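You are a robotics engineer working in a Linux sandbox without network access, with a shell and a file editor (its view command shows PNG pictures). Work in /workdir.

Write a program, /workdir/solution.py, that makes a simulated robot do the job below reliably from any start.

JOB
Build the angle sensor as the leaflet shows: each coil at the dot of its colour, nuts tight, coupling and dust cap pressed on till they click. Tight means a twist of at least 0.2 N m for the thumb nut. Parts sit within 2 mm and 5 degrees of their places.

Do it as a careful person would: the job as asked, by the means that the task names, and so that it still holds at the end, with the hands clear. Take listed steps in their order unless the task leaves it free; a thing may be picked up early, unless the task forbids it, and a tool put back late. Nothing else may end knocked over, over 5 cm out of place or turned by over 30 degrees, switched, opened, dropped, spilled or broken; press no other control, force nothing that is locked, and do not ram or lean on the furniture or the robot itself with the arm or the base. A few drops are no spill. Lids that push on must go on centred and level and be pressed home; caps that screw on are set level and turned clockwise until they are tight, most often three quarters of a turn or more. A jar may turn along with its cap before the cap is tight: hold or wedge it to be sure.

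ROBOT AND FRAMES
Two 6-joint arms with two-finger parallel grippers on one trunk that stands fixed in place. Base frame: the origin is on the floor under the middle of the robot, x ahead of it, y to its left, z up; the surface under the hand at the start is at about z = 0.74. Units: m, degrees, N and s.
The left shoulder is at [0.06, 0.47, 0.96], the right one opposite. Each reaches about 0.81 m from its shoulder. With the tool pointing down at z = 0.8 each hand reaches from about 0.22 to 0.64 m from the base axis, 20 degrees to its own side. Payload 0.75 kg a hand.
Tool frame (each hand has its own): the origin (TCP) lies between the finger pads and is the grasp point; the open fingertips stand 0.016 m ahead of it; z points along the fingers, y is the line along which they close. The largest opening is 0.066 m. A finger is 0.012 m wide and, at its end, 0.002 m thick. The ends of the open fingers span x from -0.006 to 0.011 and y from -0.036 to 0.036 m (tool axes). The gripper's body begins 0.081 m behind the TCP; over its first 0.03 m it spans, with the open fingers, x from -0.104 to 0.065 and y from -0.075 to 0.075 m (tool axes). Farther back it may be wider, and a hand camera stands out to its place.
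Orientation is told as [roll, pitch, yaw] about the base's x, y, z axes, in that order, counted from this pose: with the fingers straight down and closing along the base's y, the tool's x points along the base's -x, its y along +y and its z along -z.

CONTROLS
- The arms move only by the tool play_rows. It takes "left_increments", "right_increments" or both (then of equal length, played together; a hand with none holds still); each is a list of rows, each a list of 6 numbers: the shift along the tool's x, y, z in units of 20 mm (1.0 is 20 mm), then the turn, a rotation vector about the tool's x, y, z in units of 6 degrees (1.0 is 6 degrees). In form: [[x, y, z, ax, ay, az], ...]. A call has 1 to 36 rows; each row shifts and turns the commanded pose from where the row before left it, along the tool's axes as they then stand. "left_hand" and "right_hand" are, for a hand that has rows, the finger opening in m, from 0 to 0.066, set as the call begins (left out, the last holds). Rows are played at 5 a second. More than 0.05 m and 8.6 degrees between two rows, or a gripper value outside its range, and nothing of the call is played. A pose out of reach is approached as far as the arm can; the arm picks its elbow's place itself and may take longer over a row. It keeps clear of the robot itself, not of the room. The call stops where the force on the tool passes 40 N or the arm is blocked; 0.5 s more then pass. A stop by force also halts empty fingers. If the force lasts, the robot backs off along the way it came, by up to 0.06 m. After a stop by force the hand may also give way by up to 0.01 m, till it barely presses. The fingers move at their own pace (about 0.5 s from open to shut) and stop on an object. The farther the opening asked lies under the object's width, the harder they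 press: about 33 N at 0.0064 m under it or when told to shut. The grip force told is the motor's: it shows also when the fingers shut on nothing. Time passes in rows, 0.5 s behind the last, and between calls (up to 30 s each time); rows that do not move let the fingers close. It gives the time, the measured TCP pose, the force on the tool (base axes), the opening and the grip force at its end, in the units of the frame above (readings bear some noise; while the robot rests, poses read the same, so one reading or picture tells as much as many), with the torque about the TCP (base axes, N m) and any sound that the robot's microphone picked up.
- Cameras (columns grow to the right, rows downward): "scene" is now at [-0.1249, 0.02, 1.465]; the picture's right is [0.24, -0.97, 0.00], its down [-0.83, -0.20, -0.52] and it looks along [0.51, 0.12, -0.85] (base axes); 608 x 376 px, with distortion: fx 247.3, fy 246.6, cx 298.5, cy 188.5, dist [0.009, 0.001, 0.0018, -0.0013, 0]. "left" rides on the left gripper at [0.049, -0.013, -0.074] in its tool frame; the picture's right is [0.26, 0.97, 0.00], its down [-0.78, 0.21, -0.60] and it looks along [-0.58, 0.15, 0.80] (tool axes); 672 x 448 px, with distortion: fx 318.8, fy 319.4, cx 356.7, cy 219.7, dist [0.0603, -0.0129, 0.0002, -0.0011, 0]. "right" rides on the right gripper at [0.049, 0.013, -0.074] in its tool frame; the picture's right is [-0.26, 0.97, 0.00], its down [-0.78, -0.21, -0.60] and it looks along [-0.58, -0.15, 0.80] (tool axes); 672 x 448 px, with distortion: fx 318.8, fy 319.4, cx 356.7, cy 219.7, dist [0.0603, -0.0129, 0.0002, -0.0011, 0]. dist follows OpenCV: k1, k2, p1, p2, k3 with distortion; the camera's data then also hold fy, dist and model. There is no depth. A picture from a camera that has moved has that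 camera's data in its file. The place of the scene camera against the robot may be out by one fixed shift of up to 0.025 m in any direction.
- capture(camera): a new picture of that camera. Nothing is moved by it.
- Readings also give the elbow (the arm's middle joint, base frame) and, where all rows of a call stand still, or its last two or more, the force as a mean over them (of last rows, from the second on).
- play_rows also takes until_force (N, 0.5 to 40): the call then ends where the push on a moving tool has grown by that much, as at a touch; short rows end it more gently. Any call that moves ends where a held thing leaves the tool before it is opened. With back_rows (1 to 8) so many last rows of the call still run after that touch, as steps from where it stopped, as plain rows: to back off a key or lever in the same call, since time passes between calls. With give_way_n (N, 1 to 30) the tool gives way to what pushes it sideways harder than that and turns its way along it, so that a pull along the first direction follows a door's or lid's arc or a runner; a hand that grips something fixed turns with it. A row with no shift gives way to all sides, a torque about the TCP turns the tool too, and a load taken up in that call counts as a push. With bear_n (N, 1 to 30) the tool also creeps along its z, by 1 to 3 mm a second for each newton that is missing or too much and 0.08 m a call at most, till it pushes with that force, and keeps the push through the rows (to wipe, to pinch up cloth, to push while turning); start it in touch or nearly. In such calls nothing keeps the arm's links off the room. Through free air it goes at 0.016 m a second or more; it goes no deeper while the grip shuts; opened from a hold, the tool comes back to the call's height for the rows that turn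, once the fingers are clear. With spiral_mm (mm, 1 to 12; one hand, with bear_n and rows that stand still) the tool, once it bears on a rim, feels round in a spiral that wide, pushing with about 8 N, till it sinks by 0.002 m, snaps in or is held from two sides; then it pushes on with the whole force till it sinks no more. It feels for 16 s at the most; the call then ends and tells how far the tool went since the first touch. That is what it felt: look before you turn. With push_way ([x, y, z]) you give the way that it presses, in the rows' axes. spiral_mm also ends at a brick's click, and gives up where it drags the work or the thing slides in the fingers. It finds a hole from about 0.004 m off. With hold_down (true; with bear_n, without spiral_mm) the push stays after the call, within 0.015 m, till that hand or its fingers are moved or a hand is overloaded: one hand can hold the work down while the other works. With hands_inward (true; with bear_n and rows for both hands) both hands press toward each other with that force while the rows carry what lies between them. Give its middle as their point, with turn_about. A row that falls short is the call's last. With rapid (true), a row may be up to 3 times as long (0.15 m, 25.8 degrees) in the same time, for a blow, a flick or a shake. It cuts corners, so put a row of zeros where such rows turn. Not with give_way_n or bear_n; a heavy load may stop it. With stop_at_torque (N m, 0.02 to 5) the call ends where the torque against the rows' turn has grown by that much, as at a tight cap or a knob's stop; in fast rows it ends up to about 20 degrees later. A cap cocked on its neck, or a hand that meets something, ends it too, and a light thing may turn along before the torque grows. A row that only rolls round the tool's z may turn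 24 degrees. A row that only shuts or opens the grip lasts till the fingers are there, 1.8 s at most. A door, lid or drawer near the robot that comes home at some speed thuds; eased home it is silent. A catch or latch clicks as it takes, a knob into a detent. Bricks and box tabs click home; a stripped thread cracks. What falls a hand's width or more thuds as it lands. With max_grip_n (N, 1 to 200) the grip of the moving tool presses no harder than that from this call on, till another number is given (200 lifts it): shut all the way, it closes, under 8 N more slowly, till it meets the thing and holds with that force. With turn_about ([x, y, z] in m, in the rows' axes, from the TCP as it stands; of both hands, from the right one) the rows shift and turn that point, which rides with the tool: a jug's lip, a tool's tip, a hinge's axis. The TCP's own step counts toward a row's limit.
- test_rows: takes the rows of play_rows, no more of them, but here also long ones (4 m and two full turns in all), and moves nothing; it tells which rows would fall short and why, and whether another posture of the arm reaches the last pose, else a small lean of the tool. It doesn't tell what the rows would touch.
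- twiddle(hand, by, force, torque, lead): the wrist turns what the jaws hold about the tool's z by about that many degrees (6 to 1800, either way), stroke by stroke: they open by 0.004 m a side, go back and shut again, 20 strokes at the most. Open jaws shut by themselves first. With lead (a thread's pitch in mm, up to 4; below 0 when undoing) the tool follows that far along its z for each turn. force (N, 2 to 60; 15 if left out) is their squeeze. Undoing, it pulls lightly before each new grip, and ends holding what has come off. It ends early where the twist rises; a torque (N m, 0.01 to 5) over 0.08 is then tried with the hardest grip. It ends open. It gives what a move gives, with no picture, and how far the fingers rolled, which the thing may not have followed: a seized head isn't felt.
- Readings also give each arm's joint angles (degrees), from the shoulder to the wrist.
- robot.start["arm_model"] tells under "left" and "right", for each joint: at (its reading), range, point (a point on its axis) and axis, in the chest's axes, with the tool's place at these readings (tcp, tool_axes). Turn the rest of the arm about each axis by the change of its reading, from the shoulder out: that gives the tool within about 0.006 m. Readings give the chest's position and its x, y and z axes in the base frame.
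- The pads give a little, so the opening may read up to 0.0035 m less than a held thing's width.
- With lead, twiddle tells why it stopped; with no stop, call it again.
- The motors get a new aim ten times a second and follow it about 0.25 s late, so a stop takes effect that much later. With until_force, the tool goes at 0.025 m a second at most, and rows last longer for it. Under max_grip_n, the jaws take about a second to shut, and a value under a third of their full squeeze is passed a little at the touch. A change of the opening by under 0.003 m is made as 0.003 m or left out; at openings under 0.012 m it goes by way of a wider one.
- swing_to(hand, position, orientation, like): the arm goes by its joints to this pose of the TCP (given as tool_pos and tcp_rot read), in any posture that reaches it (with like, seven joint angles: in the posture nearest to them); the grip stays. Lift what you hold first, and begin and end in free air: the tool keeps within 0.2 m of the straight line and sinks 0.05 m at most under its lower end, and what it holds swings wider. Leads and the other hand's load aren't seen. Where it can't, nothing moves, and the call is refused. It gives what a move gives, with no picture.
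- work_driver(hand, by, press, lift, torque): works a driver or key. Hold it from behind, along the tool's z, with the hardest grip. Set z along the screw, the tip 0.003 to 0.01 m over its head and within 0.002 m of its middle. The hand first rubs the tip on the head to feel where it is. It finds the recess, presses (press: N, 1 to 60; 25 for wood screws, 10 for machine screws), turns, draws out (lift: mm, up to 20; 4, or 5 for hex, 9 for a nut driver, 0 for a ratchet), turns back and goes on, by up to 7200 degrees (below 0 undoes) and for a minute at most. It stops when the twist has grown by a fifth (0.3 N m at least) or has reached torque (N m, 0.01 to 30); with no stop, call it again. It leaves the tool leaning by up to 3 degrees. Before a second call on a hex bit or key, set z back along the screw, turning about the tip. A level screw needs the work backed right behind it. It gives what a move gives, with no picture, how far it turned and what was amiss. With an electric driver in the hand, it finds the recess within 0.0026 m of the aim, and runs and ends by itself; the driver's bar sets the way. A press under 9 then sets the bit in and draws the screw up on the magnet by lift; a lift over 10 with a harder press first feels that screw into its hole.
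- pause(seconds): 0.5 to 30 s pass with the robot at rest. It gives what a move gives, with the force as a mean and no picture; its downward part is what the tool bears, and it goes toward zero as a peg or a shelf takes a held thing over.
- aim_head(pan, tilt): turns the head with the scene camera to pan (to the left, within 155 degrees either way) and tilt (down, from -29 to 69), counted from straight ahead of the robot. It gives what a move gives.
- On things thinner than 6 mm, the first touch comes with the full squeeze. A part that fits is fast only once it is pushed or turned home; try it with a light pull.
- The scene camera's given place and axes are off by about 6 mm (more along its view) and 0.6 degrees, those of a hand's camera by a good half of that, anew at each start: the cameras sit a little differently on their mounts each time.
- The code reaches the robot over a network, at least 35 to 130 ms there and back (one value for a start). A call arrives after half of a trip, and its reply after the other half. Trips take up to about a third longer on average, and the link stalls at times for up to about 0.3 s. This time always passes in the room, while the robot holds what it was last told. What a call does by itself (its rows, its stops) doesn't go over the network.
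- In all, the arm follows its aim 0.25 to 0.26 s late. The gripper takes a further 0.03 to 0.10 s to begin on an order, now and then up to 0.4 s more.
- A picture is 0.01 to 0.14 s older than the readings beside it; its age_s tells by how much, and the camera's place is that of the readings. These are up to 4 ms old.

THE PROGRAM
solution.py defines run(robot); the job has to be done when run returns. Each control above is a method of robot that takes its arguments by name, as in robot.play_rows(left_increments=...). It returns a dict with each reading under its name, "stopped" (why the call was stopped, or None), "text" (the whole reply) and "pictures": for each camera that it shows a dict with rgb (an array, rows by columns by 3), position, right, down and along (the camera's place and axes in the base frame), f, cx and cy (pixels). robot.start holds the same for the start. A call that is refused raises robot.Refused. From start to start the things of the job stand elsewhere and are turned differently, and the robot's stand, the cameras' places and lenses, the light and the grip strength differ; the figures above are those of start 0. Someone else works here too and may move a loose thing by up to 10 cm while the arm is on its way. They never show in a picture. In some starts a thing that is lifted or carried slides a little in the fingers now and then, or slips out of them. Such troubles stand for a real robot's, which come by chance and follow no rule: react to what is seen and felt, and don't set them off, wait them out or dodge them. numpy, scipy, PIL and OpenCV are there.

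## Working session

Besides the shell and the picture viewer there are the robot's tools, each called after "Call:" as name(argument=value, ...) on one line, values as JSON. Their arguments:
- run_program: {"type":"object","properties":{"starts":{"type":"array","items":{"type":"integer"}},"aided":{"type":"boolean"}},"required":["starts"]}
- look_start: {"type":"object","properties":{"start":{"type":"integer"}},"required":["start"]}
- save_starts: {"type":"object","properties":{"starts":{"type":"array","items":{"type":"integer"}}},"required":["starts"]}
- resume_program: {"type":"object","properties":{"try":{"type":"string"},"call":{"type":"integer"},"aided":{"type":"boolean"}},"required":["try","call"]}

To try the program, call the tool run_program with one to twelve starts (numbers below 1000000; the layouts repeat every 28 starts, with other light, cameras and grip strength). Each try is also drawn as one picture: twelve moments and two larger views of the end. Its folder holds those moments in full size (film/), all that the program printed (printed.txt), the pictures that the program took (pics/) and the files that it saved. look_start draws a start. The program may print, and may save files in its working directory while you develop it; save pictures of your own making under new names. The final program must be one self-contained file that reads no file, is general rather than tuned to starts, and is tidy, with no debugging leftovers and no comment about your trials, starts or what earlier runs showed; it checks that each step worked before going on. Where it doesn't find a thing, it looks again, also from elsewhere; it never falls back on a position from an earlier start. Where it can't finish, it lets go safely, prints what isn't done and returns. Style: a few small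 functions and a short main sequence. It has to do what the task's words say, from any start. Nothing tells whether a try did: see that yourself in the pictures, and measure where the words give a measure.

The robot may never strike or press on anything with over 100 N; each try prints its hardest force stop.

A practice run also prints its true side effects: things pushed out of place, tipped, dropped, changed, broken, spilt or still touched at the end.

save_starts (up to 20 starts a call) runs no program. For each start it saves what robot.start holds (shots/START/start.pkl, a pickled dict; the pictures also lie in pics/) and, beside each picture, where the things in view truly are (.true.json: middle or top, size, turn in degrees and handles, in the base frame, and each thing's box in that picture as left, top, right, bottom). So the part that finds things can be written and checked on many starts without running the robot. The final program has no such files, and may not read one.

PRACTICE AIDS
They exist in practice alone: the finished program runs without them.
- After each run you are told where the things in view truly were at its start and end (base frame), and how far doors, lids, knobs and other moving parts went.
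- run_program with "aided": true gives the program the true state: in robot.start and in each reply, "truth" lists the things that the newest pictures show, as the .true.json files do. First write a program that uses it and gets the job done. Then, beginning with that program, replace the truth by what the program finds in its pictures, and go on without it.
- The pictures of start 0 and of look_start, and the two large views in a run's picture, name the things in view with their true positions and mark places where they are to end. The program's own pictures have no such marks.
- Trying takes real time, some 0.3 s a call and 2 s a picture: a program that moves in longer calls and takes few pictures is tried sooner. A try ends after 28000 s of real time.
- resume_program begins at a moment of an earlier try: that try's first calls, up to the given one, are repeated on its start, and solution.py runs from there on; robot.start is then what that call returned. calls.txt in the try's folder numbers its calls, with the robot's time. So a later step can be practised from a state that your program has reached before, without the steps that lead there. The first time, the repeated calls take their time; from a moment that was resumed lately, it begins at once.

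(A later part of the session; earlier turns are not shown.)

```bash
cd /workdir && cat src/h_hand.py
```

```text
# ---------------------------------------------------------------- taking parts up and setting them down

class Grip:
    """A part in a hand; hold is the tool's pose in the part's frame."""

    def __init__(self, arm, part, hold):
        self.arm, self.part, self.hold = arm, part, hold

    @property
    def place(self):
        return self.arm.tool @ inv(self.hold)

    def on_tool(self, points):
        return carry(inv(self.hold), points)

    def look(self, others=()):
        """Sees how the part truly sits; it swivels most easily about the line between the fingers."""
        view = self.arm.look()
        tool, kind = view.camera @ inv(self.arm.mount), self.part.kind
        guess = tool @ inv(self.hold)
        pivot = carry(guess, kind.grip)
        spread = spread_of([2, 0.6, 2], [1.5, 6, 2], tool[:3, :3], guess[:3, 3] - pivot)
        best = Fit(guess, 0.0, 0, None)
        for swivel in (0, 12, -12, 25, -25, 45, -45):
            start = pose(pivot, turn(tool[:3, 1] * swivel * DEG)) @ pose(-pivot) @ guess
            fit = search_shape(view, kind.shape, start, spread, others, reach=18, reaches=(8, 6, 4, 3, 2, 2, 1.5))
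            best = fit if fit.score > best.score + 0.05 * (swivel != 0) else best
            if best.score > 0.6 * kind.clarity:
                break
        log("held", view, self.arm, fit=best, kind=kind.name)
        note_fit("held", best, inv(self.hold), inv(tool) @ best.pose)
        if best.score < 0.3:
            raise Mishap("the %s does not show between the fingers" % kind.name)
        self.hold, self.part.pose = inv(best.pose) @ tool, best.pose
        return view


def close_look(bench, view, part):
    """The pose of a loose part as a near picture shows it, or None if it is not there."""
    kind, others = part.kind, bench.things([part])
    lever = part.pose[:3, 3] - part.middle
    fit = search_shape(view, kind.shape, part.pose, spread_of([3, 3, 2], [4, 4, 5], lever=lever), others, 16, 3, (6, 4, 3, 2, 2, 1.5))
    score, place = agreement([view], kind, fit.pose, others), fit.pose
    if score < SURE:
        floor = TABLE if not on_fixture(bench, part.middle) else kind.shape.lowest(part.pose)
        score, place = max((score + 0.05, place), recognise([view], kind, part.middle[:2], floor, others), key=lambda f: f[0])
    log("loose", view, None, fit=Fit(place, score, 0, None), kind=kind.name)
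    note_fit("loose", Fit(place, score, 0, None), part.pose, place)
    if score < 0.4 and fit.score < 0.62:
        return None
    place = which_way_round(view, kind, place, others)
    if place[2, 2] > np.cos(3 * DEG) and abs(place[2, 3] - TABLE) < 2.5 * MM:
        upright = pose(np.r_[place[:2, 3], TABLE], rot_z(yaw_of(place)))
        place = fit_shape([view], kind.shape, upright, spread_of([2, 2, 0.2], [0.3, 0.3, 3]), others, (4, 3, 2, 1.5)).pose
    return place


def look_again(bench, part):
    """Searches round the place where the part was wrongly thought to be."""
    bench.parts.remove(part)
    bench.doubted.append((part.kind, part.middle))
    search(bench, part.middle)


def approach(bench, move, opening):
    """Brings the hand near the part and looks at it; tells whether it lies as was thought."""
    part, arm = move.part, move.arm
    bench.make_way(arm)
    bench.travel(arm, backed(part.pose @ move.hold, 0.05), opening=opening)
    place = close_look(bench, arm.look(), part)
    if place is None:
        look_again(bench, part)
        return False
    change = step_between(part.pose @ move.hold, place @ move.hold)
    part.pose = place
    return np.linalg.norm(change[:3]) < 5 * MM and np.linalg.norm(change[3:]) < 7 * DEG


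def drag(arm, part, tip, way):
    """Hooks the shut fingertips into the part's bore and, if they sink in, draws it along this way of the tool."""
    tool, *way = (shifted(stop, part.middle + MM * UP - carry(way[0], tip)) for stop in way)
    arm.go(lifted(tool, 0.012))
    arm.settle(lifted(tool, 0.012), [tip], 1.2 * MM, 2 * MM)
    arm.follow([lifted(tool, 6 * MM), tool, arm.leaning(tool, 3 * MM)])
    note("hooked", (carry(arm.tool, tip) - part.middle) / MM)
    if carry(arm.tool, tip)[2] < part.middle[2] + part.kind.height / 2:
        arm.follow([arm.leaning(stop, 3 * MM) for stop in way])
        note("dragged", (carry(arm.tool, tip) - part.middle) / MM)
        part.pose = shifted(part.pose, (carry(arm.tool, tip) - part.middle) * [1, 1, 0])
    arm.goal = arm.joints
    arm.go(lifted(arm.tool, 0.04), 6 * MM)


def drag_out(bench, part):
    """Drags a bearing that is hard to take to where that is easier."""
    for _ in range(2):
        flat = part in bench.parts and abs(part.pose[2, 2]) > 0.98 and not on_fixture(bench, part.middle)
        now = hardship(bench, part, stances(part)[0]) if flat else 0
        if now < 2.5:
            return
        poses = {arm: pressing_pose(bench, arm, part, part.middle + MM * UP, (0.0, 0.0), 0.5) for arm in bench.arms}
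        arm = min(poses, key=lambda a: poses[a][0])
        cost, tool, tip = poses[arm]
        way, then = drag_way(bench, arm, part, tool, tip) if cost < np.clip(now, 6, AWKWARD) else (None, np.inf)
        note("drag", float(now), cost, arm.name, way is not None and (carry(way[-1], tip) - part.middle) / MM, float(then), int(np.arccos(-tool[2, 2]) / DEG))
        if then > now - 0.7:
            return
        if approach(bench, Move(part, arm, inv(part.pose) @ tool, None), 0.0):
            drag(arm, part, tip, [tool, *way])


def mark_obstacle(bench, arm, clear_of):
    """Notes that something stands under the fingertips."""
    for way in (1, -1):
        tip = carry(arm.tool, [0.004, way * (arm.width / 2 + 0.002), 0.015])
        cells = (np.linalg.norm(CHART.xy - tip[:2], axis=-1) < 0.005) & ~footprint(clear_of, 0.001)
        bench.relief[cells] = np.maximum(bench.relief[cells], tip[2])


def close_on(bench, move):
    """Lowers the open fingers round the part and shuts them; a small round part is carried with a gentle grip."""
    part, arm, kind = move.part, move.arm, move.part.kind
    tool, pinch = part.pose @ move.hold, carry(inv(move.hold), [kind.grip])

    def miss():
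        return np.linalg.norm(carry(arm.tool, pinch) - carry(tool, pinch))

    arm.go(backed(tool, 0.02), opening=kind.width + 2 * SLACK, max_grip_n=FIRM)
    arm.settle(backed(tool, 0.02), pinch, 1.2 * MM, 2 * MM)
    blocked = arm.move(tool, 5 * MM) or miss() > 6.5 * MM
    if not blocked:
        arm.learn()
        arm.settle(tool, pinch, 1.2 * MM, 1.0 * MM, 3)
    if blocked or miss() > 3.5 * MM:
        mark_obstacle(bench, arm, part)
        raise Mishap("something is in the way of the fingers")
    arm.grip(0, max_grip_n=FIRM if kind.keyed or kind is SHAFT or on_fixture(bench, part.middle) else GENTLE)
    note("gripped", arm.width / MM, (carry(arm.tool, pinch) - carry(tool, pinch))[0] / MM, "q3", arm.joints[2] / DEG)
    excess = arm.width + MM - kind.width
    if abs(excess) > 3 * MM:
        arm.grip(kind.width + 2 * SLACK)
        mark_obstacle(bench, arm, part)
        arm.go(backed(tool, 0.05))
        if excess < 0:
            look_again(bench, part)
        raise Mishap("the fingers did not close on the " + kind.name)
    held = inv(arm.tool) @ part.pose
    return Grip(arm, part, inv(shifted(held, carry(held, kind.grip) * [0, -1, 0])))


def threaded(bench, grip):
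    """Whether the rods pass through the holes of the held part."""
    off = carry(inv(bench.base) @ grip.place, ROD_HOLES) - ROD_HOLES
    return grip.part.kind.keyed and np.linalg.norm(off[:, :2], axis=1).max() < 4 * MM and off[:, 2].max() < 0.054


def level_out(grip):
    """Raises the low side of the held board or plate, which jams on a rod while it is cocked."""
    arm, place = grip.arm, grip.place
    arm.goal = arm.joints
    arm.move(pose(np.r_[place[:2, 3], carry(place, ROD_HOLES)[:, 2].max()], rot_z(yaw_of(place))) @ grip.hold, 2 * MM)


def take(bench, move):
    """Picks the part up and looks how it sits between the fingers; one that is on the rods or fast on the sensor is left there."""
    part, arm, astray = move.part, move.arm, on_fixture(bench, move.part.middle)
    grip = close_on(bench, move)
    bench.hold(grip)
    if astray and part.kind.keyed:
        level_out(grip)
    if threaded(bench, grip):
        grip.look(bench.things())
    elif astray and not part.kind.keyed and not arm.comes_free():
        release(bench)
    else:
        arm.go(lifted(arm.tool if astray else part.pose @ move.hold, bench.headroom(part.pose)))
        view = grip.look()
        grip.hold = inv(which_way_round(view, part.kind, part.pose, ())) @ part.pose @ grip.hold
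    return grip


def release(bench):
    """Opens the hand without disturbing what it holds, and backs off."""
    if bench.grip:
        arm, part, here = bench.grip.arm, bench.grip.part, bench.grip.arm.tool
        part.pose = bench.grip.place
        arm.relax()
        arm.grip(max(arm.width, part.kind.width) + 2 * SLACK)
        bench.grip = None
        bench.parts.append(part)
        arm.go(backed(here, 0.05))


def set_down(bench, grip, places):
    """Puts the held part on the mat, in the first of these poses that is easy, or else in the easiest."""
    arm, best = grip.arm, (AWKWARD, None)
    for place in places:
        turns, costs = turns_about(bench, grip, place, LIFT)
        best = min(best, (costs.min(), turns[costs.argmin()]), key=lambda option: option[0])
        if best[0] < 3:
            break
    place = best[1]
    if place is None:
        raise Mishap("there is no place to put the %s down" % grip.part.kind.name)
    bench.travel(arm, lifted(place @ grip.hold, LIFT))
    with contextlib.suppress(Mishap):
        grip.look()
    tool, middle = place @ grip.hold, grip.on_tool([grip.part.shape.middle])
    arm.go(lifted(tool, 6 * MM))
    arm.settle(lifted(tool, 6 * MM), middle, 2 * MM, 1 * MM)
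    arm.follow([lifted(tool, 3 * MM), tool, arm.leaning(tool, 1.5 * MM), arm.leaning(tool, 2.5 * MM)])
    release(bench)
    grip.part.pose = place


def haul_in(bench, part):
    """Pinches a lying part that no proper hold suits in whatever way it can be reached, and lays it on a free spot."""
    centre, wide = carry(part.pose, part.kind.paint[0][0].mean(0)) - 3 * MM * UP, min(part.kind.height + 0.018, OPEN)
    poses = {arm: pressing_pose(bench, arm, None, centre, (wide, wide), 0.5) for arm in bench.arms}
    arm = min(poses, key=lambda a: poses[a][0])
    cost, tool, tip = poses[arm]
    note("haul", cost, arm.name, int(np.arccos(-tool[2, 2]) / DEG), int(np.arcsin(abs(tool[:3, 1] @ part.pose[:3, 2])) / DEG))
    if cost < AWKWARD and approach(bench, Move(part, arm, inv(part.pose) @ tool, None), wide):
        arm.go(tool, 5 * MM)
        arm.settle(tool, [tip], 1.5 * MM, MM, 3)
        arm.grip(0, max_grip_n=FIRM if part.kind is SHAFT else GENTLE)
        note("hauled", arm.width / MM)
        bench.hold(Grip(arm, part, inv(part.pose) @ arm.tool))
        arm.go(lifted(tool, LIFT))
        set_down(bench, bench.grip, [place for place in rests(bench, part, True) if place[2, 2] < 0.5])


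def choose(bench, kind, goal, regrasp):
    """The next move for a part of this kind: one that is astray on the sensor comes first, then one it would shut in."""
    parts = [part for part in bench.parts if part.kind is kind]
    parts = [part for part in parts if on_fixture(bench, part.middle)] or parts
    for group in ([part for part in parts if len(parts) > 1 and shut_in(bench, part)], parts):
        move = group and plan(bench, group, goal(group[0]), regrasp)
        if move:
            return move
    return None


def fetch(bench, kind, goal):
    """Gets a part of this kind into a hand with a hold that suits the goal, regrasping on the mat as needed.
    A bearing that already sticks in its seat is not lifted, as the sensor would come along."""
    regrasp, searches = REGRASP, 0
    for part in [part for part in bench.parts if part.kind is kind is BEARING]:
        drag_out(bench, part)
    for _ in range(12):
        move = choose(bench, kind, goal, regrasp)
        if move is None:
            if searches == 2:
                break
            for part in [part for part in bench.parts if part.kind is kind]:
                bench.doubted.append((kind, part.middle))
                if abs(part.pose[2, 2]) < 0.5 and not on_fixture(bench, part.middle):
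                    haul_in(bench, part)
            bench.parts = [part for part in bench.parts if part.kind is not kind]
            search(bench)
            searches += 1
        elif approach(bench, move, gape(kind)):
            if kind is BEARING and np.linalg.norm(move.part.middle[:2] - bench.base[:2, 3]) < 3 * MM:
                return Grip(move.arm, move.part, move.hold)
            grip = take(bench, move)
            if move.place is None or not bench.grip or threaded(bench, grip):
                return grip
            set_down(bench, grip, itertools.chain([move.place], rests(bench, move.part, move.place[2, 2] < 0.7)))
            regrasp += 0.5
    raise Mishap("no %s was found that can be taken" % kind.name)


def recover(bench):
    """Gets the hands clear after a mishap; what is still held is put aside and what fell is looked for."""
    grip, spot = bench.grip, bench.grip and bench.grip.arm.tool[:3, 3]
    if grip and on_fixture(bench, spot) and (threaded(bench, grip) if grip.part.kind.keyed else not grip.arm.comes_free()):
        return release(bench)
    for arm in bench.arms:
        if arm.tool[2, 3] < BASE_TOP + 0.13:
            arm.relax()
            rising = [lifted(arm.tool, height) for height in np.arange(0.01, BASE_TOP + 0.14 - arm.tool[2, 3], 0.01)]
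            arm.glide([tool for tool in rising if arm.room(tool) > -2 * DEG] or [arm.tool])
    if grip and grip.arm.width > 0.3 * grip.part.kind.width:
        set_down(bench, grip, rests(bench, grip.part, True))
    elif grip:
        bench.grip = None
        search(bench, spot)
```

```bash
cd /workdir && sed -n 1,290p src/i_build.py
```

```text
# ---------------------------------------------------------------- fitting parts to the sensor

GOLDEN_ANGLE = 137.5


class Seat:
    """A part's place in the sensor (mm). The part meets what guides it at gate above that place, and the
    fingers can take it down to short above it. begin gets it onto its guide and finish gets it home."""

    def __init__(self, kind, at, height, gate, begin, finish, short=0.0):
        self.kind, self.pose, self.gate, self.short = kind, pose(np.r_[at, height] * MM), gate * MM, short * MM
        self.begin, self.finish = begin, finish
        self.holes = ROD_HOLES if kind.keyed else np.zeros((1, 3))


def search_offset(count):
    """The next point of a widening spiral, along and across the line of sight; depth is seen less well."""
    return np.array(polar(0.6 * MM * np.sqrt(max(count - 2, 0)), GOLDEN_ANGLE * count)) * [1.5, 0.9]


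def sensor_in(bench, view, others):
    """The sensor's pose as this picture has it, which takes out what the calibration leaves.
    The bench follows where the sensor has plainly shifted on its fixture."""
    fit = fit_shape([view], bench.sensor, bench.base, spread_of(0.8, 0.15), others, reaches=(4, 3, 2, 1.5))
    if fit.score < 0.5:
        wider = search_shape(view, bench.sensor, bench.base, spread_of([1.5, 1.5, 1], 0.3), others, reach=12)
        fit = wider if wider.score > fit.score + 0.05 else fit
    if fit.score < 0.36 and fit.count > 250:
        turned = [search_shape(view, bench.sensor, bench.base @ pose(axes=rot_z(yaw * DEG)), spread_of([4, 4, 0.7], [0.3, 0.3, 3]),
                               others, 22, 3, (8, 6, 4, 3, 2, 2, 1.5)) for yaw in range(-16, 17, 4)]
        fit = max([fit] + [other for other in turned if other.score > fit.score + 0.12], key=lambda f: f.score)
    log("sensor", view, None, fit=fit)
    note_fit("sensor", fit, bench.base, fit.pose)
    shift = step_between(bench.base, fit.pose) * [1, 1, 0, 0, 0, 1]
    if fit.score > 0.4 and fit.count > 250 and np.linalg.norm(shift * [1, 1, 0, 0, 0, 0.06]) > 1.7 * MM:
        note("!! BASE MOVED")
        bench.base = nudged(bench.base, 0.85 * shift)
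    return fit.pose if fit.score > 0.3 else bench.base


def shaft_tip(bench):
    return carry(bench.shaft.pose, SHAFT.height * UP)


def look_down(bench, arm, target, steepness):
    """A picture of a point on the sensor from well above it; steepness is the sine of the sight line's slope."""
    tools = viewpoints(bench, arm, target, (0.16, 0.2), margin=0.02)
    if len(tools):
        slopes = unit((tools @ arm.mount)[:, :3, 3] - target)[:, 2]
        bench.travel(arm, tools[np.argmin(abs(slopes - steepness))], opening=OPEN)
    return arm.look()


def sight_shaft(bench, arm):
    """Looks from above how the shaft leans in its one bearing."""
    view = look_down(bench, arm, bench.base[:3, 3] + 0.05 * UP, 1.0)
    base = sensor_in(bench, view, [(SHAFT.shape, bench.shaft.pose)])
    upright = base @ pose(MM * UP)
    leans = [(0, 0)] + [polar(lean * DEG, heading) for lean in (3.5, 6.5) for heading in range(0, 360, 30)]
    fits = [fit_shape([view], SHAFT.shape, upright, spread_of([0.7, 0.7, 1], [5, 5, 0.1]), [(bench.sensor, base)],
                      start=nudged(upright, np.r_[0, 0, 0, lean, 0])) for lean in leans]
    best = max(fits, key=lambda fit: fit.score)
    log("lean", view, arm, fit=best, kind=SHAFT.name)
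    note_fit("lean", best, upright, best.pose)
    if best.score > 0.25:
        bench.shaft.pose = bench.base @ inv(base) @ best.pose


class Fitting:
    """A held part on its way into its seat."""

    def __init__(self, bench, grip, seat):
        self.bench, self.grip, self.arm, self.seat = bench, grip, grip.arm, seat
        self.headroom = bench.headroom(bench.base @ seat.pose)
        turns, costs = turns_about(bench, grip, lifted(bench.base @ seat.pose, seat.short), self.headroom)
        if costs.min() > 2 * AWKWARD:
            raise Mishap("the %s sits too far askew in the fingers" % seat.kind.name)
        index, self.span = easy_span(costs) if seat.kind is NUT else (costs.argmin(), None)
        self.place = lifted(inv(bench.base) @ turns[index], -seat.short)
        self.home, self.holes = bench.base @ self.place @ grip.hold, grip.on_tool(seat.holes)
        self.sight, self.arm.heard = None, ""

    def aim(self):
        """Looks at the part and the sensor together and sets home, the tool's pose with the part in its seat."""
        view = self.grip.look(self.bench.things())
        base = sensor_in(self.bench, view, [(self.grip.part.shape, self.grip.part.pose)])
        self.home, self.holes = base @ self.place @ self.grip.hold, self.grip.on_tool(self.seat.holes)
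        self.sight = unit((self.home[:3, 3] - view.camera[:3, 3]) * [1, 1, 0])
        note_truth(self.bench, self.grip, base)
        if self.arm.room(self.home) < -2 * DEG:
            raise Mishap("the %s has turned too far in the fingers" % self.seat.kind.name)

    def come_over(self, aside=np.zeros(3)):
        self.bench.travel(self.arm, shifted(self.home, aside + self.headroom * UP))

    def miss(self):
        """From the holes' places in the seat to where they are now."""
        return carry(self.arm.tool, self.holes) - carry(self.home, self.holes)

    def height(self):
        return self.miss()[:, 2].mean()

    def hover(self, height, aside=np.zeros(3)):
        """Rises or sinks to this height over the seat with a firm grip, aims afresh, and comes to rest there."""
        self.arm.goal = self.arm.joints
        self.arm.go(shifted(self.home, aside + (height + 2 * MM) * UP), 6 * MM, opening=0, max_grip_n=FIRM)
        self.aim()
        self.arm.go(shifted(self.home, aside + height * UP), 3 * MM)
        self.arm.settle(shifted(self.home, aside + height * UP), self.holes, 1.2 * MM, 1.5 * MM, 3)

    def peck(self, height, offset, rise=5 * MM * UP, force=5, wiggle=1.3 * MM):
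        """Sets the part down at this height, shifted and turned by offset, and rubs it round a little.
        Returns how it is shifted and turned in the end."""
        arm, centre = self.arm, carry(self.home, self.holes).mean(0)

        def at(step):
            return pose(centre + np.r_[step[:2], height], rot_z(step[2])) @ pose(-centre) @ self.home

        def bearing_on(tool, share=1.0):
            light = min(force, 5) / 2
            return arm.leaning(arm.pressing(tool, self.holes.mean(0), share * (force - light)), share * light * MM)

        touch, twist = at(offset), DEG * self.seat.kind.keyed
        path = [shifted(touch, rise)] * 2 + [shifted(touch, rise * [1, 1, 0.5]), touch, bearing_on(touch, 0.5), bearing_on(touch)]
        rubs = [bearing_on(at(offset + np.r_[polar(wiggle, a), twist * np.sin(1.5 * a * DEG)])) for a in range(0, 451, 90) if wiggle]
        arm.goal = arm.joints
        arm.follow(path + rubs + path[-1:])
        return np.r_[self.miss().mean(0)[:2], turn_of(arm.tool[:3, :3] @ self.home[:3, :3].T)[2] * self.seat.kind.keyed]

    def feel_in(self, gate, depth=2.5 * MM, aside=np.zeros(3), force=5, fresh=True):
        """Pecks at the guide's mouth in a widening pattern till the part sinks in by depth."""
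        trim = np.zeros(3)
        for count in range(30):
            if count % 6 == 0 and (count or fresh):
                self.hover(gate + 5 * MM, aside)
                trim /= 2
            along, across = search_offset(count)
            wanted = along * self.sight + across * np.cross(UP, self.sight)
            wanted[2] = 0.15 * DEG * np.sqrt(count) * np.sin(2.0 * count) * self.seat.kind.keyed
            got = self.peck(gate, wanted + trim, 5 * MM * UP + aside, force)
            note_peck(self, count, got, gate)
            if self.height() < gate - depth:
                centre = carry(self.home, self.holes).mean(0)
                self.home = pose(centre + np.r_[got[:2], 0], rot_z(got[2])) @ pose(-centre) @ self.home
                return
            trim = np.clip(trim + 0.4 * (wanted - got), -3 * np.array([MM, MM, DEG]), 3 * np.array([MM, MM, DEG]))
        raise Mishap("the %s does not go in" % self.seat.kind.name)

    def lower(self):
        """Takes the part down along its guide, shaking it where it sticks."""
        arm = self.arm
        for attempt in range(6):
            before, arm.goal = self.height(), arm.joints
            end = lifted(self.home, max(before - 0.012, 0) if attempt or before < 0.02 else before / 2 - 0.005)
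            path = line_between(arm.tool, end, 3 * MM) + [arm.leaning(end, 3 * MM)]
            if attempt:
                path = [shifted(tool, np.r_[polar(1.2 * MM, 90 * k), 0]) for k, tool in enumerate(path + path[-1:] * 3)] + path[-1:]
            arm.follow(path)
            note("lower", self.miss().mean(0) / MM)
            if self.height() < 1.5 * MM or attempt and self.height() > before - 0.7 * MM:
                break

    def bear_down(self, force):
        note("bear", force, self.miss()[0] / MM, self.arm.heard)
        return self.arm.follow([self.arm.pressing(lifted(self.home, self.height()), self.holes[0], force)] * 3)

    def clicked(self):
        return "snap" in self.arm.heard or "click" in self.arm.heard

    def on_guide(self):
        """Whether the picture shows the part upright and in line with its seat."""
        self.aim()
        off = inv(self.home @ inv(self.grip.hold)) @ self.grip.part.pose
        return off[2, 2] > np.cos(9 * DEG) and np.linalg.norm(off[:2, 3]) < 4 * MM


def press_from_above(fitting, point, opening):
    """Presses on the part with the fingertips, harder and harder, till they have sunk to this point."""
    bench, seat = fitting.bench, fitting.seat
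    ways = {arm: pressing_pose(bench, arm, fitting.grip.part, point, (opening, OPEN)) for arm in bench.arms}
    arm = fitting.arm = min(ways, key=lambda a: ways[a][0] + (a is not fitting.arm))
    (_, tool, tip), over, height = ways[arm], seat.gate + 4 * MM, seat.short
    bench.make_way(arm)
    bench.travel(arm, lifted(tool, over + 0.015), opening=opening)
    arm.go(lifted(tool, over))
    arm.settle(lifted(tool, over), [tip], 0.8 * MM, 2 * MM)
    arm.move(lifted(tool, height), 2 * MM)
    for force in (4, 8, 12, 16, 20, 24, 28, 32, 35):
        before, height = height, (carry(arm.tool, tip) - point)[2]
        note("press", force, (carry(arm.tool, tip) - point) / MM, arm.heard, arm.name[0], ways[arm][0], int(np.arccos(-tool[2, 2]) / DEG))
        if force > 20 and before - 0.3 * MM < height < 0.5 * MM:
            break
        end = arm.pressing(lifted(tool, height), tip, force)
        stuck = 20 <= force <= 28 and height > max(before - 0.5 * MM, MM) and seat.kind is BEARING
        rubs = [shifted(end, np.r_[polar(1.5 * MM, a), 0]) for a in range(0, 451, 90) if stuck]
        if arm.follow(line_between(tool_pose(arm.side, arm.goal), end, 3 * MM) + rubs + [end] * bool(rubs)):
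            break
    arm.goal = arm.joints
    arm.move(lifted(tool, over))
    arm.go(backed(tool, 0.05))


def shows_seated(fitting, view):
    """Whether the picture shows the part in its seat; either way, its pose becomes what the picture shows."""
    bench, part, seat, shape = fitting.bench, fitting.grip.part, fitting.seat, fitting.seat.kind.shape
    base = sensor_in(bench, view, [(shape, part.pose)])
    others, home = [(bench.sensor, base)], base @ seat.pose
    lean = 5 if part.kind is SHAFT else 0.5
    slant = 11 if seat.finish is in_seat and not part.kind.keyed or seat.begin is click_on and fitting.clicked() else 4.25
    tilts = [np.r_[0, 0, 0, polar(tilt * DEG, heading), 0] for tilt, heading in [(0, 0)] + [(5, a) for a in range(0, 360, 60)]]
    seated = max((fit_shape([view], shape, home, spread_of([0.5, 0.5, 0.3], [lean, lean, 0.3]), others, (4, 3, 2, 1.5), nudged(home, tilt))
                  for tilt in tilts[:1 if lean < 1 else None]), key=lambda fit: fit.score)
    starts = [nudged(home, tilt) for tilt in tilts] + [lifted(home, z) for z in np.arange(0.004, seat.gate + 0.002, 0.004)] + [part.pose]
    free = max((fit_shape([view], shape, start, spread_of([0.7, 0.7, 3], [5, 5, 0.5]), others, (5, 3, 2, 1.5)) for start in starts),
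               key=lambda fit: fit.score * min(1, fit.count / (0.6 * seated.count + 1)))
    log("seated", view, fitting.arm, fit=seated, free=tuple(free), kind=part.kind.name)
    note_seated(bench, part, seated, free, home)
    good = [fit for fit in (seated, free) if fit.score > max(0.4 * part.kind.clarity, 0.9 * free.score) and fit.count > 25
            and -3 * MM < fit.pose[2, 3] - home[2, 3] < 1.5 * MM and fit.pose[2, 2] > np.cos(slant * DEG)]
    part.pose = bench.base @ inv(base) @ (good + [free])[0].pose
    return bool(good)


def in_seat(fitting):
    """Lets the part go and looks whether it sits in its seat; one that should have slid home gets a second look from elsewhere."""
    bench, arm, seat = fitting.bench, fitting.arm, fitting.seat
    release(bench)
    arm.grip(OPEN)
    middle = carry(bench.base @ seat.pose, seat.kind.shape.middle)
    return shows_seated(fitting, arm.look()) or seat.finish is in_seat and shows_seated(fitting, look_down(bench, arm, middle, 0.8))


def slide_on(fitting):
    """Takes down a part that slides freely once it has found its guide."""
    seat, gate, aside = fitting.seat, fitting.seat.gate, np.zeros(3)
    if seat.kind.keyed:
        aside = pass_over_shaft(fitting)
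    else:
        fitting.come_over()
    for _ in range(4):
        fitting.feel_in(gate, aside=aside)
        fitting.lower()
        if fitting.height() > seat.gate - 4.5 * MM:
            gate = fitting.height()
        elif fitting.on_guide():
            return
    raise Mishap("the %s does not slide on" % seat.kind.name)


def pass_over_shaft(fitting):
    """Takes the middle hole over the leaning shaft; returns how far aside the part must keep above its gate."""
    bench, arm = fitting.bench, fitting.arm
    lean = shaft_tip(bench) - carry(bench.base, fitting.seat.pose[:3, 3])
    tip, aside = lean[2] - fitting.seat.kind.shape.tubes[0, 2], lean * [1, 1, 0]
    fitting.come_over(aside)
    fitting.hover(lean[2] + 5 * MM, aside)
    if tip - 13 * MM > fitting.seat.gate + 5 * MM:
        arm.go(shifted(fitting.home, 0.8 * aside + (tip - 14 * MM) * UP), 3 * MM)
        return np.zeros(3)
    arm.go(shifted(fitting.home, 0.8 * aside + (fitting.seat.gate + 7 * MM) * UP), 3 * MM)
    return 0.45 * aside


def thread_on(fitting):
    """Takes the board or the plate down the rods, and feels it past the step in them where it catches."""
    if not threaded(fitting.bench, fitting.grip):
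        slide_on(fitting)
    for _ in range(3):
        if fitting.height() > 4 * MM:
            note("ledge", fitting.miss()[:, 2] / MM)
            fitting.feel_in(fitting.height())
            fitting.lower()
            fitting.aim()


def set_into_base(fitting):
    """Feels the rim of the first bearing's seat and starts the bearing in it."""
    fitting.come_over()
    fitting.hover(fitting.seat.gate + 5 * MM)
    fitting.peck(fitting.seat.gate, np.r_[4.5 * MM * fitting.home[:2, 1], 0], wiggle=0)
    note("rim", fitting.height() / MM)
    fitting.feel_in(fitting.height(), 1.0 * MM, fresh=False)


def set_over_shaft(fitting):
    """Takes the second bearing over the shaft's tip and shoulder and starts it in the hub."""
    lean = shaft_tip(fitting.bench) - carry(fitting.bench.base, fitting.seat.pose[:3, 3])
    fitting.come_over(lean * [1, 1, 0])
```

```bash
cd /workdir && sed -n 290,530p src/i_build.py; cat exp/lib.py exp/full.py t53.py
```

```text
    fitting.come_over(lean * [1, 1, 0])
    fitting.home = shifted(fitting.home, lean * [1, 1, 0])
    fitting.feel_in(lean[2], aside=lean * [1, 1, 0])
    fitting.arm.goal = fitting.arm.joints
    fitting.arm.move(lifted(fitting.home, 0.018), 3 * MM)
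    fitting.aim()
    for force in (5, 8, 12, 16, 16, 20, 20, 24):
        fitting.peck(min(fitting.height(), 0.013), np.zeros(3), 2 * MM * UP, force)
        note("shoulder", force, fitting.miss()[0] / MM)
        if fitting.height() < 0.009:
            break


def click_on(fitting):
    """Sets a part on its plug and bears down on it till it clicks."""
    fitting.come_over()
    for gate in fitting.seat.gate - np.arange(3) * MM:
        fitting.feel_in(gate, 2 * MM, force=9)
        fitting.bear_down(10)
        if fitting.height() < gate - 3.2 * MM:
            break
    for force in (15, 20, 24, 28):
        if fitting.clicked() or fitting.bear_down(force):
            break


def press_home(fitting):
    """Presses a part that sits on its guide till it is seen in its seat; if it is cocked, first on its high edge."""
    bench, part, kind = fitting.bench, fitting.grip.part, fitting.seat.kind
    pressed = fitting.clicked()
    for _ in range(6):
        if in_seat(fitting) and pressed:
            return True
        top = carry(bench.base @ fitting.seat.pose, kind.height * UP)
        if pressed and np.linalg.norm(part.middle[:2] - top[:2]) > 5 * MM:
            break
        if part.pose[2, 2] < np.cos(4.25 * DEG) and pressed:
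            press_from_above(fitting, top - 0.4 * kind.width * unit(part.pose[:3, 2] * [1, 1, 0]), 0.0)
        press_from_above(fitting, top, max(kind.width - 0.012, 0.012))
        pressed = True
    return False


# ---------------------------------------------------------------- the thumb nuts

PITCH, TURN = 1 * MM, 2 * np.pi
TIGHT, MOST_FRICTION = 0.2, 0.15


def easy_span(costs):
    """The index of the easiest turn at which to start a nut, and the clockwise angles between which the hand can swing from there."""
    index = np.argmin(np.max([np.roll(costs, k) for k in range(16)], 0) + costs)
    easy = np.roll(costs, -index) < costs[index] + 2
    back, on = (len(list(itertools.takewhile(bool, way))) for way in (easy[1:26], easy[:-36:-1]))
    return index, np.array([-back, max(on, 10)]) * TURN / len(costs)


def sweep(fitting, start, end, height, offset=np.zeros(2), pace=7.5 * DEG):
    """The tool's poses as it goes round the nut; angles count clockwise from home."""
    centre = carry(fitting.home, fitting.holes[0])
    return [pose(centre + np.r_[offset, height], rot_z(-angle)) @ pose(-centre) @ fitting.home
            for angle in np.linspace(start, end, int(abs(end - start) / pace) + 2)]


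def start_thread(fitting):
    """Sets the nut on its rod and turns it till a light pull no longer lifts it."""
    arm, gate, arc = fitting.arm, fitting.seat.gate, fitting.span[1]
    note("arc", fitting.span / DEG)
    fitting.come_over()
    for count in range(10):
        fitting.hover(gate + 5 * MM)
        along, across = search_offset(count and 2 * count + 2)
        wanted, trim = along * fitting.sight + across * np.cross(UP, fitting.sight), np.zeros(3)
        for _ in range(4):
            got = fitting.peck(gate, wanted + trim, force=3, wiggle=0)
            note_peck(fitting, count, got, gate)
            if np.linalg.norm(got - wanted) < 0.5 * MM:
                break
            trim += 0.6 * np.clip(wanted - got, -3 * MM, 3 * MM)
        if fitting.height() < gate - 4 * MM:
            continue
        arm.follow([arm.pressing(tool, fitting.holes[0], 4) for tool in sweep(fitting, 0, arc, fitting.height(), (wanted + trim)[:2])])
        note_stroke(fitting, arc, False)
        if not arm.comes_free():
            return
        arm.glide(sweep(fitting, arc, 0, gate + 7 * MM))
    raise Mishap("the nut does not take the thread")


def regrip(fitting, height, pace):
    """Lets the nut go, goes back to the start of the stroke and takes it again."""
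    arm, middle = fitting.arm, fitting.span.mean()
    angle = wrap(-yaw_of(arm.tool @ inv(fitting.home)) - middle) + middle
    path = sweep(fitting, angle, fitting.span[0], height, pace=pace)
    arm.glide(path[:1] + path, opening=NUT.width + 2 * SLACK, rapid=True)
    note("  back", fitting.miss()[0] / MM, nut_truth(fitting))
    arm.settle(path[-1], fitting.holes, 1.8 * MM, 2.5 * MM)
    arm.grip(0)
    if abs(arm.width + MM - NUT.width) > 3 * MM:
        raise Mishap("the nut came off its rod")
    fitting.bench.hold(fitting.grip)


def nut_torque(twists):
    """The hardest twists that the wrist has read, less the friction that it reads while the nut runs freely."""
    return np.sort(twists)[-2:].mean() - min(np.percentile(twists, 25), MOST_FRICTION)


def tighten(fitting):
    """Runs the nut down stroke by stroke, at last in small steps, till the wrist feels that it is tight.
    A stroke ends early where the fingers begin to roll off."""
    arm, thread = fitting.arm, TURN * fitting.seat.gate / PITCH
    pace = 22 * DEG / (1 + 1.5 * np.hypot(*fitting.home[:2, 2]))
    turned, twists = fitting.span[1], []
    arm.grip(NUT.width + 2 * SLACK)
    while turned < thread + 2.5 * TURN:
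        angle, height = fitting.span[0], max(thread - turned, 0) * PITCH / TURN - 2 * MM
        regrip(fitting, height, pace)
        while angle < fitting.span[1]:
            end = min(angle + max(thread - turned, 12 * DEG), fitting.span[1])
            with contextlib.suppress(Slip):
                arm.follow(sweep(fitting, angle, end, height, pace=pace)[1:], rapid=True)
            angle, turned, twists = end, turned + end - angle, twists + [arm.twist]
            note_stroke(fitting, turned, False)
            if nut_torque(twists) > 1.55 * TIGHT:
                return in_seat(fitting) or turned > thread - TURN
            if np.linalg.norm(fitting.miss()[0, :2]) > 3.5 * MM:
                break
    return in_seat(fitting) and nut_torque(twists) > TIGHT


# ---------------------------------------------------------------- the job

def seats(bench):
    """The seats in the leaflet's order; within a step, the hardest to reach comes first."""
    def far_first(step):
        def distance(seat):
            return min(np.linalg.norm(carry(bench.base, seat.pose[:3, 3]) - shoulder(arm.side)) for arm in bench.arms)
        return sorted(step, key=distance, reverse=True)

    coils = [COILS[max(COILS, key=lambda colour: votes[colour])] for votes in bench.dots]
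    return [Seat(BEARING, (0, 0), 0, 5.8, set_into_base, press_home, short=4.5),
            *far_first(Seat(kind, at, 0, 25, slide_on, in_seat) for kind, at in zip(coils, CORES)),
            Seat(SHAFT, (0, 0), 1, 9, slide_on, in_seat),
            *far_first(Seat(SPACER, at, 0, 57.4, slide_on, in_seat) for at in RODS),
            Seat(BOARD, (0, 0), 38, 19.4, thread_on, in_seat),
            Seat(PLATE, (0, 0), 40, 17.4, thread_on, in_seat),
            Seat(BEARING, (0, 0), 56, 10, set_over_shaft, press_home, short=4.5),
            *far_first(Seat(NUT, at, 52, 5.4, start_thread, tighten) for at in RODS),
            Seat(CAP, CONNECTOR, 54, 10, click_on, press_home),
            Seat(COUPLING, (0, 0), 70, 10, click_on, press_home)]


def add_to_sensor(bench, part, seat):
    bench.parts.remove(part)
    bench.fitted.append(seat.kind)
    if seat.kind is SHAFT:
        bench.shaft = part
        return
    bench.sensor = bench.sensor.joined(part.shape, seat.pose[:3, 3])
    if seat.begin is set_over_shaft:
        bench.sensor, bench.shaft = bench.sensor.joined(SHAFT.shape, MM * UP), None


def fit(bench, grip, seat):
    """Gets a part that is in the hand, or already fast on its guide, into its seat; tells whether it is."""
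    fitting = Fitting(bench, grip, seat)
    try:
        if bench.grip:
            seat.begin(fitting)
        else:
            bench.travel(grip.arm, backed(fitting.home, 0.05))
    except Slip:
        if np.linalg.norm(fitting.miss().mean(0)) > seat.gate + (0.012 if seat.finish is in_seat else -2 * MM):
            raise
    return seat.finish(fitting)


def install(bench, seat):
    """Fetches and fits one part; tells whether it sits in its seat."""
    def goal(part):
        place = lifted(bench.base @ seat.pose, seat.short)
        return Station(bench, part, place, bench.headroom(place), 5, 60 * DEG * (seat.kind is NUT))

    if bench.shaft and seat.kind in (BOARD, PLATE, BEARING):
        sight_shaft(bench, min(bench.arms, key=lambda arm: np.linalg.norm(arm.tool[:3, 3] - bench.base[:3, 3])))
    grip = fetch(bench, seat.kind, goal)
    if not fit(bench, grip, seat):
        print("The %s is not in its seat yet." % seat.kind.name)
        return False
    add_to_sensor(bench, grip.part, seat)
    return True


def look_round(bench):
    """Finds the base and the parts; tells whether both hands have seen the base."""
    head_view = find_base(bench)
    if any(sum(sighting[0] is arm for sighting in bench.sightings) < 3 for arm in bench.arms):
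        return False
    first_search(bench, head_view)
    return True


def clear_hands(bench):
    """Puts down what is still held and takes both hands aside."""
    if bench.grip:
        recover(bench)
    for arm in bench.arms if bench.sightings else ():
        bench.park(arm)
    return True


def persist(bench, step, *details, tries=8):
    """Tries a step till it works, getting the hands clear after each mishap; tells whether it did."""
    trouble = False
    for _ in range(tries):
        try:
            if trouble:
                recover(bench)
            trouble = False
            if step(bench, *details):
                return True
        except (Mishap, bench.robot.Refused, ValueError) as mishap:
            note_trace()
            print("Trying again:", mishap)
            trouble = True
    return False


def run(robot):
    bench = Bench(robot)
    if persist(bench, look_round, tries=3):
        to_do = seats(bench)
        while to_do and persist(bench, install, to_do[0]):
            to_do.pop(0)
        print("Not fitted: " + ", ".join(seat.kind.name for seat in to_do) if to_do else "The angle sensor is built.")
    else:
        print("Nothing is fitted: the sensor's base was not found.")
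    persist(bench, clear_hands, tries=3)


import pickle, time, sys
DEBUG=[];CALLS=[];LINES=[];STATE=dict(robot=None,t0=time.process_time(),real=time.time());LIMIT=135
class TimeUp(BaseException): pass
def log(tag,view,arm,**k):
    if not any(d.get('id')==id(view) and d['n']==STATE['robot'].n for d in DEBUG[-3:]):
        k['pic']=dict(rgb=cv2.imencode('.jpg',view.rgb,[cv2.IMWRITE_JPEG_QUALITY,98,cv2.IMWRITE_JPEG_SAMPLING_FACTOR,cv2.IMWRITE_JPEG_SAMPLING_FACTOR_444])[1],f=view.matrix[0,0],fy=view.matrix[1,1],cx=view.matrix[0,2],cy=view.matrix[1,2],dist=view.dist)
        k['free']=cv2.imencode('.png',view.free)[1]
    if k.get('fit') is not None: k['fit']=tuple(k['fit'])
    b=STATE['robot'].bench
    DEBUG.append(dict(k,tag=tag,id=id(view),n=STATE['robot'].n,camera=view.camera,read=getattr(view,'read_joints',None),h=arm and arm.name,w=arm and arm.width,fitted=len(b.fitted)))
def dump(bench,name='log.pkl'):
    pickle.dump(dict(calls=CALLS,log=DEBUG,base=bench.base,arms={a.name:dict(offsets=a.offsets,mount=a.mount,nominal=a.nominal_mount) for a in bench.arms}),open(name,'wb'))
def note(*a):
    r=STATE['robot']
    line=' '.join(str(np.round(x,1).tolist() if isinstance(x,np.ndarray) else round(float(x),2) if isinstance(x,float) else x) for x in a).replace(', ',',')
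    open('notes.txt','a').write('%d %s\n'%(r.n if r else 0,line))
UNITS=np.array([MM,MM,MM,DEG,DEG,DEG])
def note_trace():
    import traceback
    if not isinstance(sys.exc_info()[1],Mishap): note('!! TRACE',traceback.format_exc())
def note_fit(tag,fit,a,b): note(tag,float(fit.score),fit.count,step_between(a,b)/UNITS)
def note_part(part,score): note('found',part.kind.name,float(score),part.middle/MM,int(np.arccos(np.clip(part.pose[2,2],-1,1))/DEG))
def note_peck(f,count,got,gate): note(' peck',count,np.r_[got[:2]@f.sight[:2],got[:2]@np.cross(UP,f.sight)[:2]]/MM,round(got[2]/DEG,1),'dz',round((f.height()-gate)/MM,1))
def last_truth():
    t=[c['reply'].get('truth') for c in CALLS[-2:] if c['reply'].get('truth')]
    return t[-1] if t else []
TNAME={'circuit board':'round circuit board','bearing':'ball bearing','coupling':'shaft coupling'}
def true_of(bench,part,base):
    T=last_truth();h=[t for t in T if 'housing' in t['name']];name='coil' if 'coil' in part.kind.name else TNAME.get(part.kind.name,part.kind.name)
    if h: STATE['housing']=np.array(h[0]['centre'])-[0,0,.025]
    STATE['housing']=np.array([.02+round((bench.base[0,3]-.02)/.05)*.05,round(bench.base[1,3]/.05)*.05,BASE_TOP])
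    mine=part.middle-base[:3,3];c=[(np.array(t['centre'])-STATE['housing']-mine,t) for t in T if t['name']==name]
    return min(c,key=lambda c:np.linalg.norm(c[0])) if c else None
def note_truth(bench,grip,base):
    c=true_of(bench,grip.part,base)
    if c: note('  true-mine',c[0]/MM,'tilt',c[1].get('tilt'),round(float(np.arccos(min(1,abs(grip.part.pose[2,2])))/DEG),1))
def note_seated(bench,part,seated,free,home):
    c=true_of(bench,Part(part.kind,home),bench.base)
    note('SEATED?',float(seated.score),seated.count,step_between(home,seated.pose)/UNITS,'free',float(free.score),free.count,step_between(home,free.pose)/UNITS,'true',c and c[0]/MM,c and c[1].get('tilt'))
def note_stroke(f,done,stopped):
    r=CALLS[-1]['reply'];note(' stroke',round(done/DEG),f.miss()[0]/MM,'tq',round(float(f.arm.twist),2),nut_truth(f))
class Rec:
    def __init__(s,robot,n=0): s.robot,s.start,s.Refused,s.n,s.bench,s.clock=robot,robot.start,robot.Refused,n,None,0;STATE['robot']=s
    def __getattr__(s,name):
        def call(**k):
            if time.time()-STATE['real']>LIMIT*60: raise TimeUp()
            r=getattr(s.robot,name)(**k);s.n+=1;s.clock=r.get('clock') or s.clock
            CALLS.append(dict(n=s.n,name=name,args={a:b for a,b in k.items() if 'increments' not in a},reply={a:b for a,b in r.items() if a not in('pictures','text')},
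                arms={a.name:dict(command=a.command,goal=a.goal-a.offsets,way=a.way.copy(),rows=len(k[a.name+'_increments'])) for a in (s.bench.arms if s.bench else []) if a.name+'_increments' in k}))
            for t in r.get('truth') or []:
                if 'housing' in t['name']: STATE['housing']=np.array(t['centre'])-[0,0,.025]
            return r
        return call
def _flat(o,memo):
    if isinstance(o,Rec): return ('@robot',)
    if isinstance(o,Kind): return ('@kind',o.name)
    if isinstance(o,View): return None
    if isinstance(o,dict): return {k:_flat(v,memo) for k,v in o.items() if k!='pictures'}
    if isinstance(o,tuple) and hasattr(o,'_fields'): return ('@nt',type(o).__name__,[_flat(v,memo) for v in o])
    if isinstance(o,(list,tuple)): return type(o)(_flat(v,memo) for v in o)
    if type(o).__name__ in globals() and type(o) is globals()[type(o).__name__] and hasattr(o,'__dict__') and type(o).__module__==Part.__module__:
        if id(o) in memo: return ('@ref',id(o))
        memo[id(o)]=1;return ('@obj',type(o).__name__,id(o),_flat(o.__dict__,memo))
    return o
def _unflat(o,memo,robot):
    if isinstance(o,tuple) and o and isinstance(o[0],str) and o[0][:1]=='@':
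        if o[0]=='@robot': return robot
        if o[0]=='@kind': return {k.name:k for k in KINDS}[o[1]]
        if o[0]=='@nt': return globals()[o[1]](*[_unflat(v,memo,robot) for v in o[2]])
        if o[0]=='@ref': return memo[o[1]]
        c=globals()[o[1]];x=memo[o[2]]=c.__new__(c);x.__dict__.update(_unflat(o[3],memo,robot));return x
    if isinstance(o,dict): return {k:_unflat(v,memo,robot) for k,v in o.items()}
    if isinstance(o,(list,tuple)): return type(o)(_unflat(v,memo,robot) for v in o)
    return o
import gzip
def checkpoint(bench):
    r=bench.robot;pickle.dump(_flat(bench,{}),gzip.open(f'ck{r.n}.pkl','wb',1))
def restore(robot,run,n):
    r=Rec(robot,n);b=r.bench=_unflat(pickle.load(gzip.open(f'/workdir/runs/{run}/ck{n}.pkl','rb')),{},r)
    for a in b.arms: a.lens=View(pickle.load(open('/workdir/shots/0/start.pkl','rb'))['pictures'][a.name],a.mount);w=a.width;a.width=OPEN;a.mask_fingers(a.lens);a.width=w
    for a in b.arms: a.__dict__.setdefault('snags',[])
    for p in b.parts+[b.shaft]:
        if p: p.shape=p.kind.shape
    return b
def recorded(robot):
    r=Rec(robot);r.bench=Bench(r);return r.bench
_print=print
def print(*a):
    note('!!',*a);STATE['said']=STATE.get('said',0)+1
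    if 'was found that' in str(a):
        STATE['lost']=STATE.get('lost',0)+1
        if STATE['lost']>1: raise TimeUp()
    if STATE['said']<1: _print(STATE['robot'].n,len(STATE['robot'].bench.fitted),*a)
def build(bench,upto=99):
    try:
        for k,seat in enumerate(seats(bench)[:upto]):
            if k<len(bench.fitted): continue
            checkpoint(bench);note('=====',k,seat.kind.name,'t',round(bench.robot.clock),'cpu',round(time.process_time()-STATE['t0']),'rss',rss())
            if not persist(bench,install,seat): _print('FAILED',k,seat.kind.name);break
        checkpoint(bench)
        persist(bench,clear_hands,tries=3)
    except TimeUp: _print('TIME UP')
    finally: dump(bench);_print('fitted',len(bench.fitted),'cpu',round(time.process_time()-STATE['t0']),'rss',rss())
def nut_truth(f):
    c=carry(f.bench.base,f.seat.pose[:3,3]);T=[t for t in last_truth() if 'nut' in t['name'] and np.linalg.norm(np.array(t['centre'])-c)<.025]
    return (T[0]['centre'][2],T[0]['yaw'],T[0]['tilt']) if T else ''
def rss():
def run(robot):
    bench=recorded(robot)
    try: persist(bench,look_round,tries=3);note('sightings',[sum(s[0] is a for s in bench.sightings) for a in bench.arms])
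    finally: dump(bench)
    build(bench)
from dev import *
exec(open('exp/lib.py').read());print=_print
def note(*a): pass
import dev;dev.note=note;dev.note_part=dev.note_fit=dev.log=lambda *a,**k:None
def log(*a,**k): pass
class R: start=None;Refused=None
def views_of(run,lo,hi,tag='survey'):
    L=pickle.load(open(f'runs/{run}/log.pkl','rb'));V=[]
    for d in L['log']:
        if lo<=d['n']<=hi and d['tag']==tag and 'pic' in d:
            p=dict(d['pic']);p['rgb']=cv2.imdecode(p['rgb'],1);v=View(p,d['camera']);v.free=cv2.imdecode(d['free'],0);v.n=d['n'];V.append(v)
    return V
if __name__=='__main__':
    run='050_start15';b=restore(R,run,88);V=views_of(run,0,88)
    sh=colour_shares(V,TABLE+.012)
    print(patches(sh,BOARD,b.top))
    for xy in patches(sh,BOARD,b.top)[:3]: print(recognise(V,BOARD,xy,TABLE,[(b.sensor,b.base)]))
    bv=best_views(V,np.array([.37,-.164,.75]),.072)
    pal=np.array([[128,128,128],[150,255,100],[0,100,0],[0,0,0],[255,255,255],[0,0,255],[0,128,255],[0,255,255],[255,0,0]],np.uint8)
    cv2.imwrite('v/a.png',cv2.resize(np.vstack([np.hstack([v.rgb[...,::-1] for v in bv]),np.hstack([pal[v.classes] for v in bv])]),None,fx=.66,fy=.66,interpolation=cv2.INTER_AREA))
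    for v in bv:
        hsv=cv2.cvtColor(cv2.GaussianBlur(v.rgb.astype(np.float32),(0,0),.7)/255,cv2.COLOR_RGB2HSV)
        for r,z in((25,.752),(50,.752),(100,.74)):
            P=np.array([np.r_[np.add(polar(r*MM,a),(.37,-.164)),z] for a in range(0,360,10)]);print(v.n,r,np.percentile(hsv[v.cells(v.pixels(P))],[20,50,80],axis=0).T.ravel())
```

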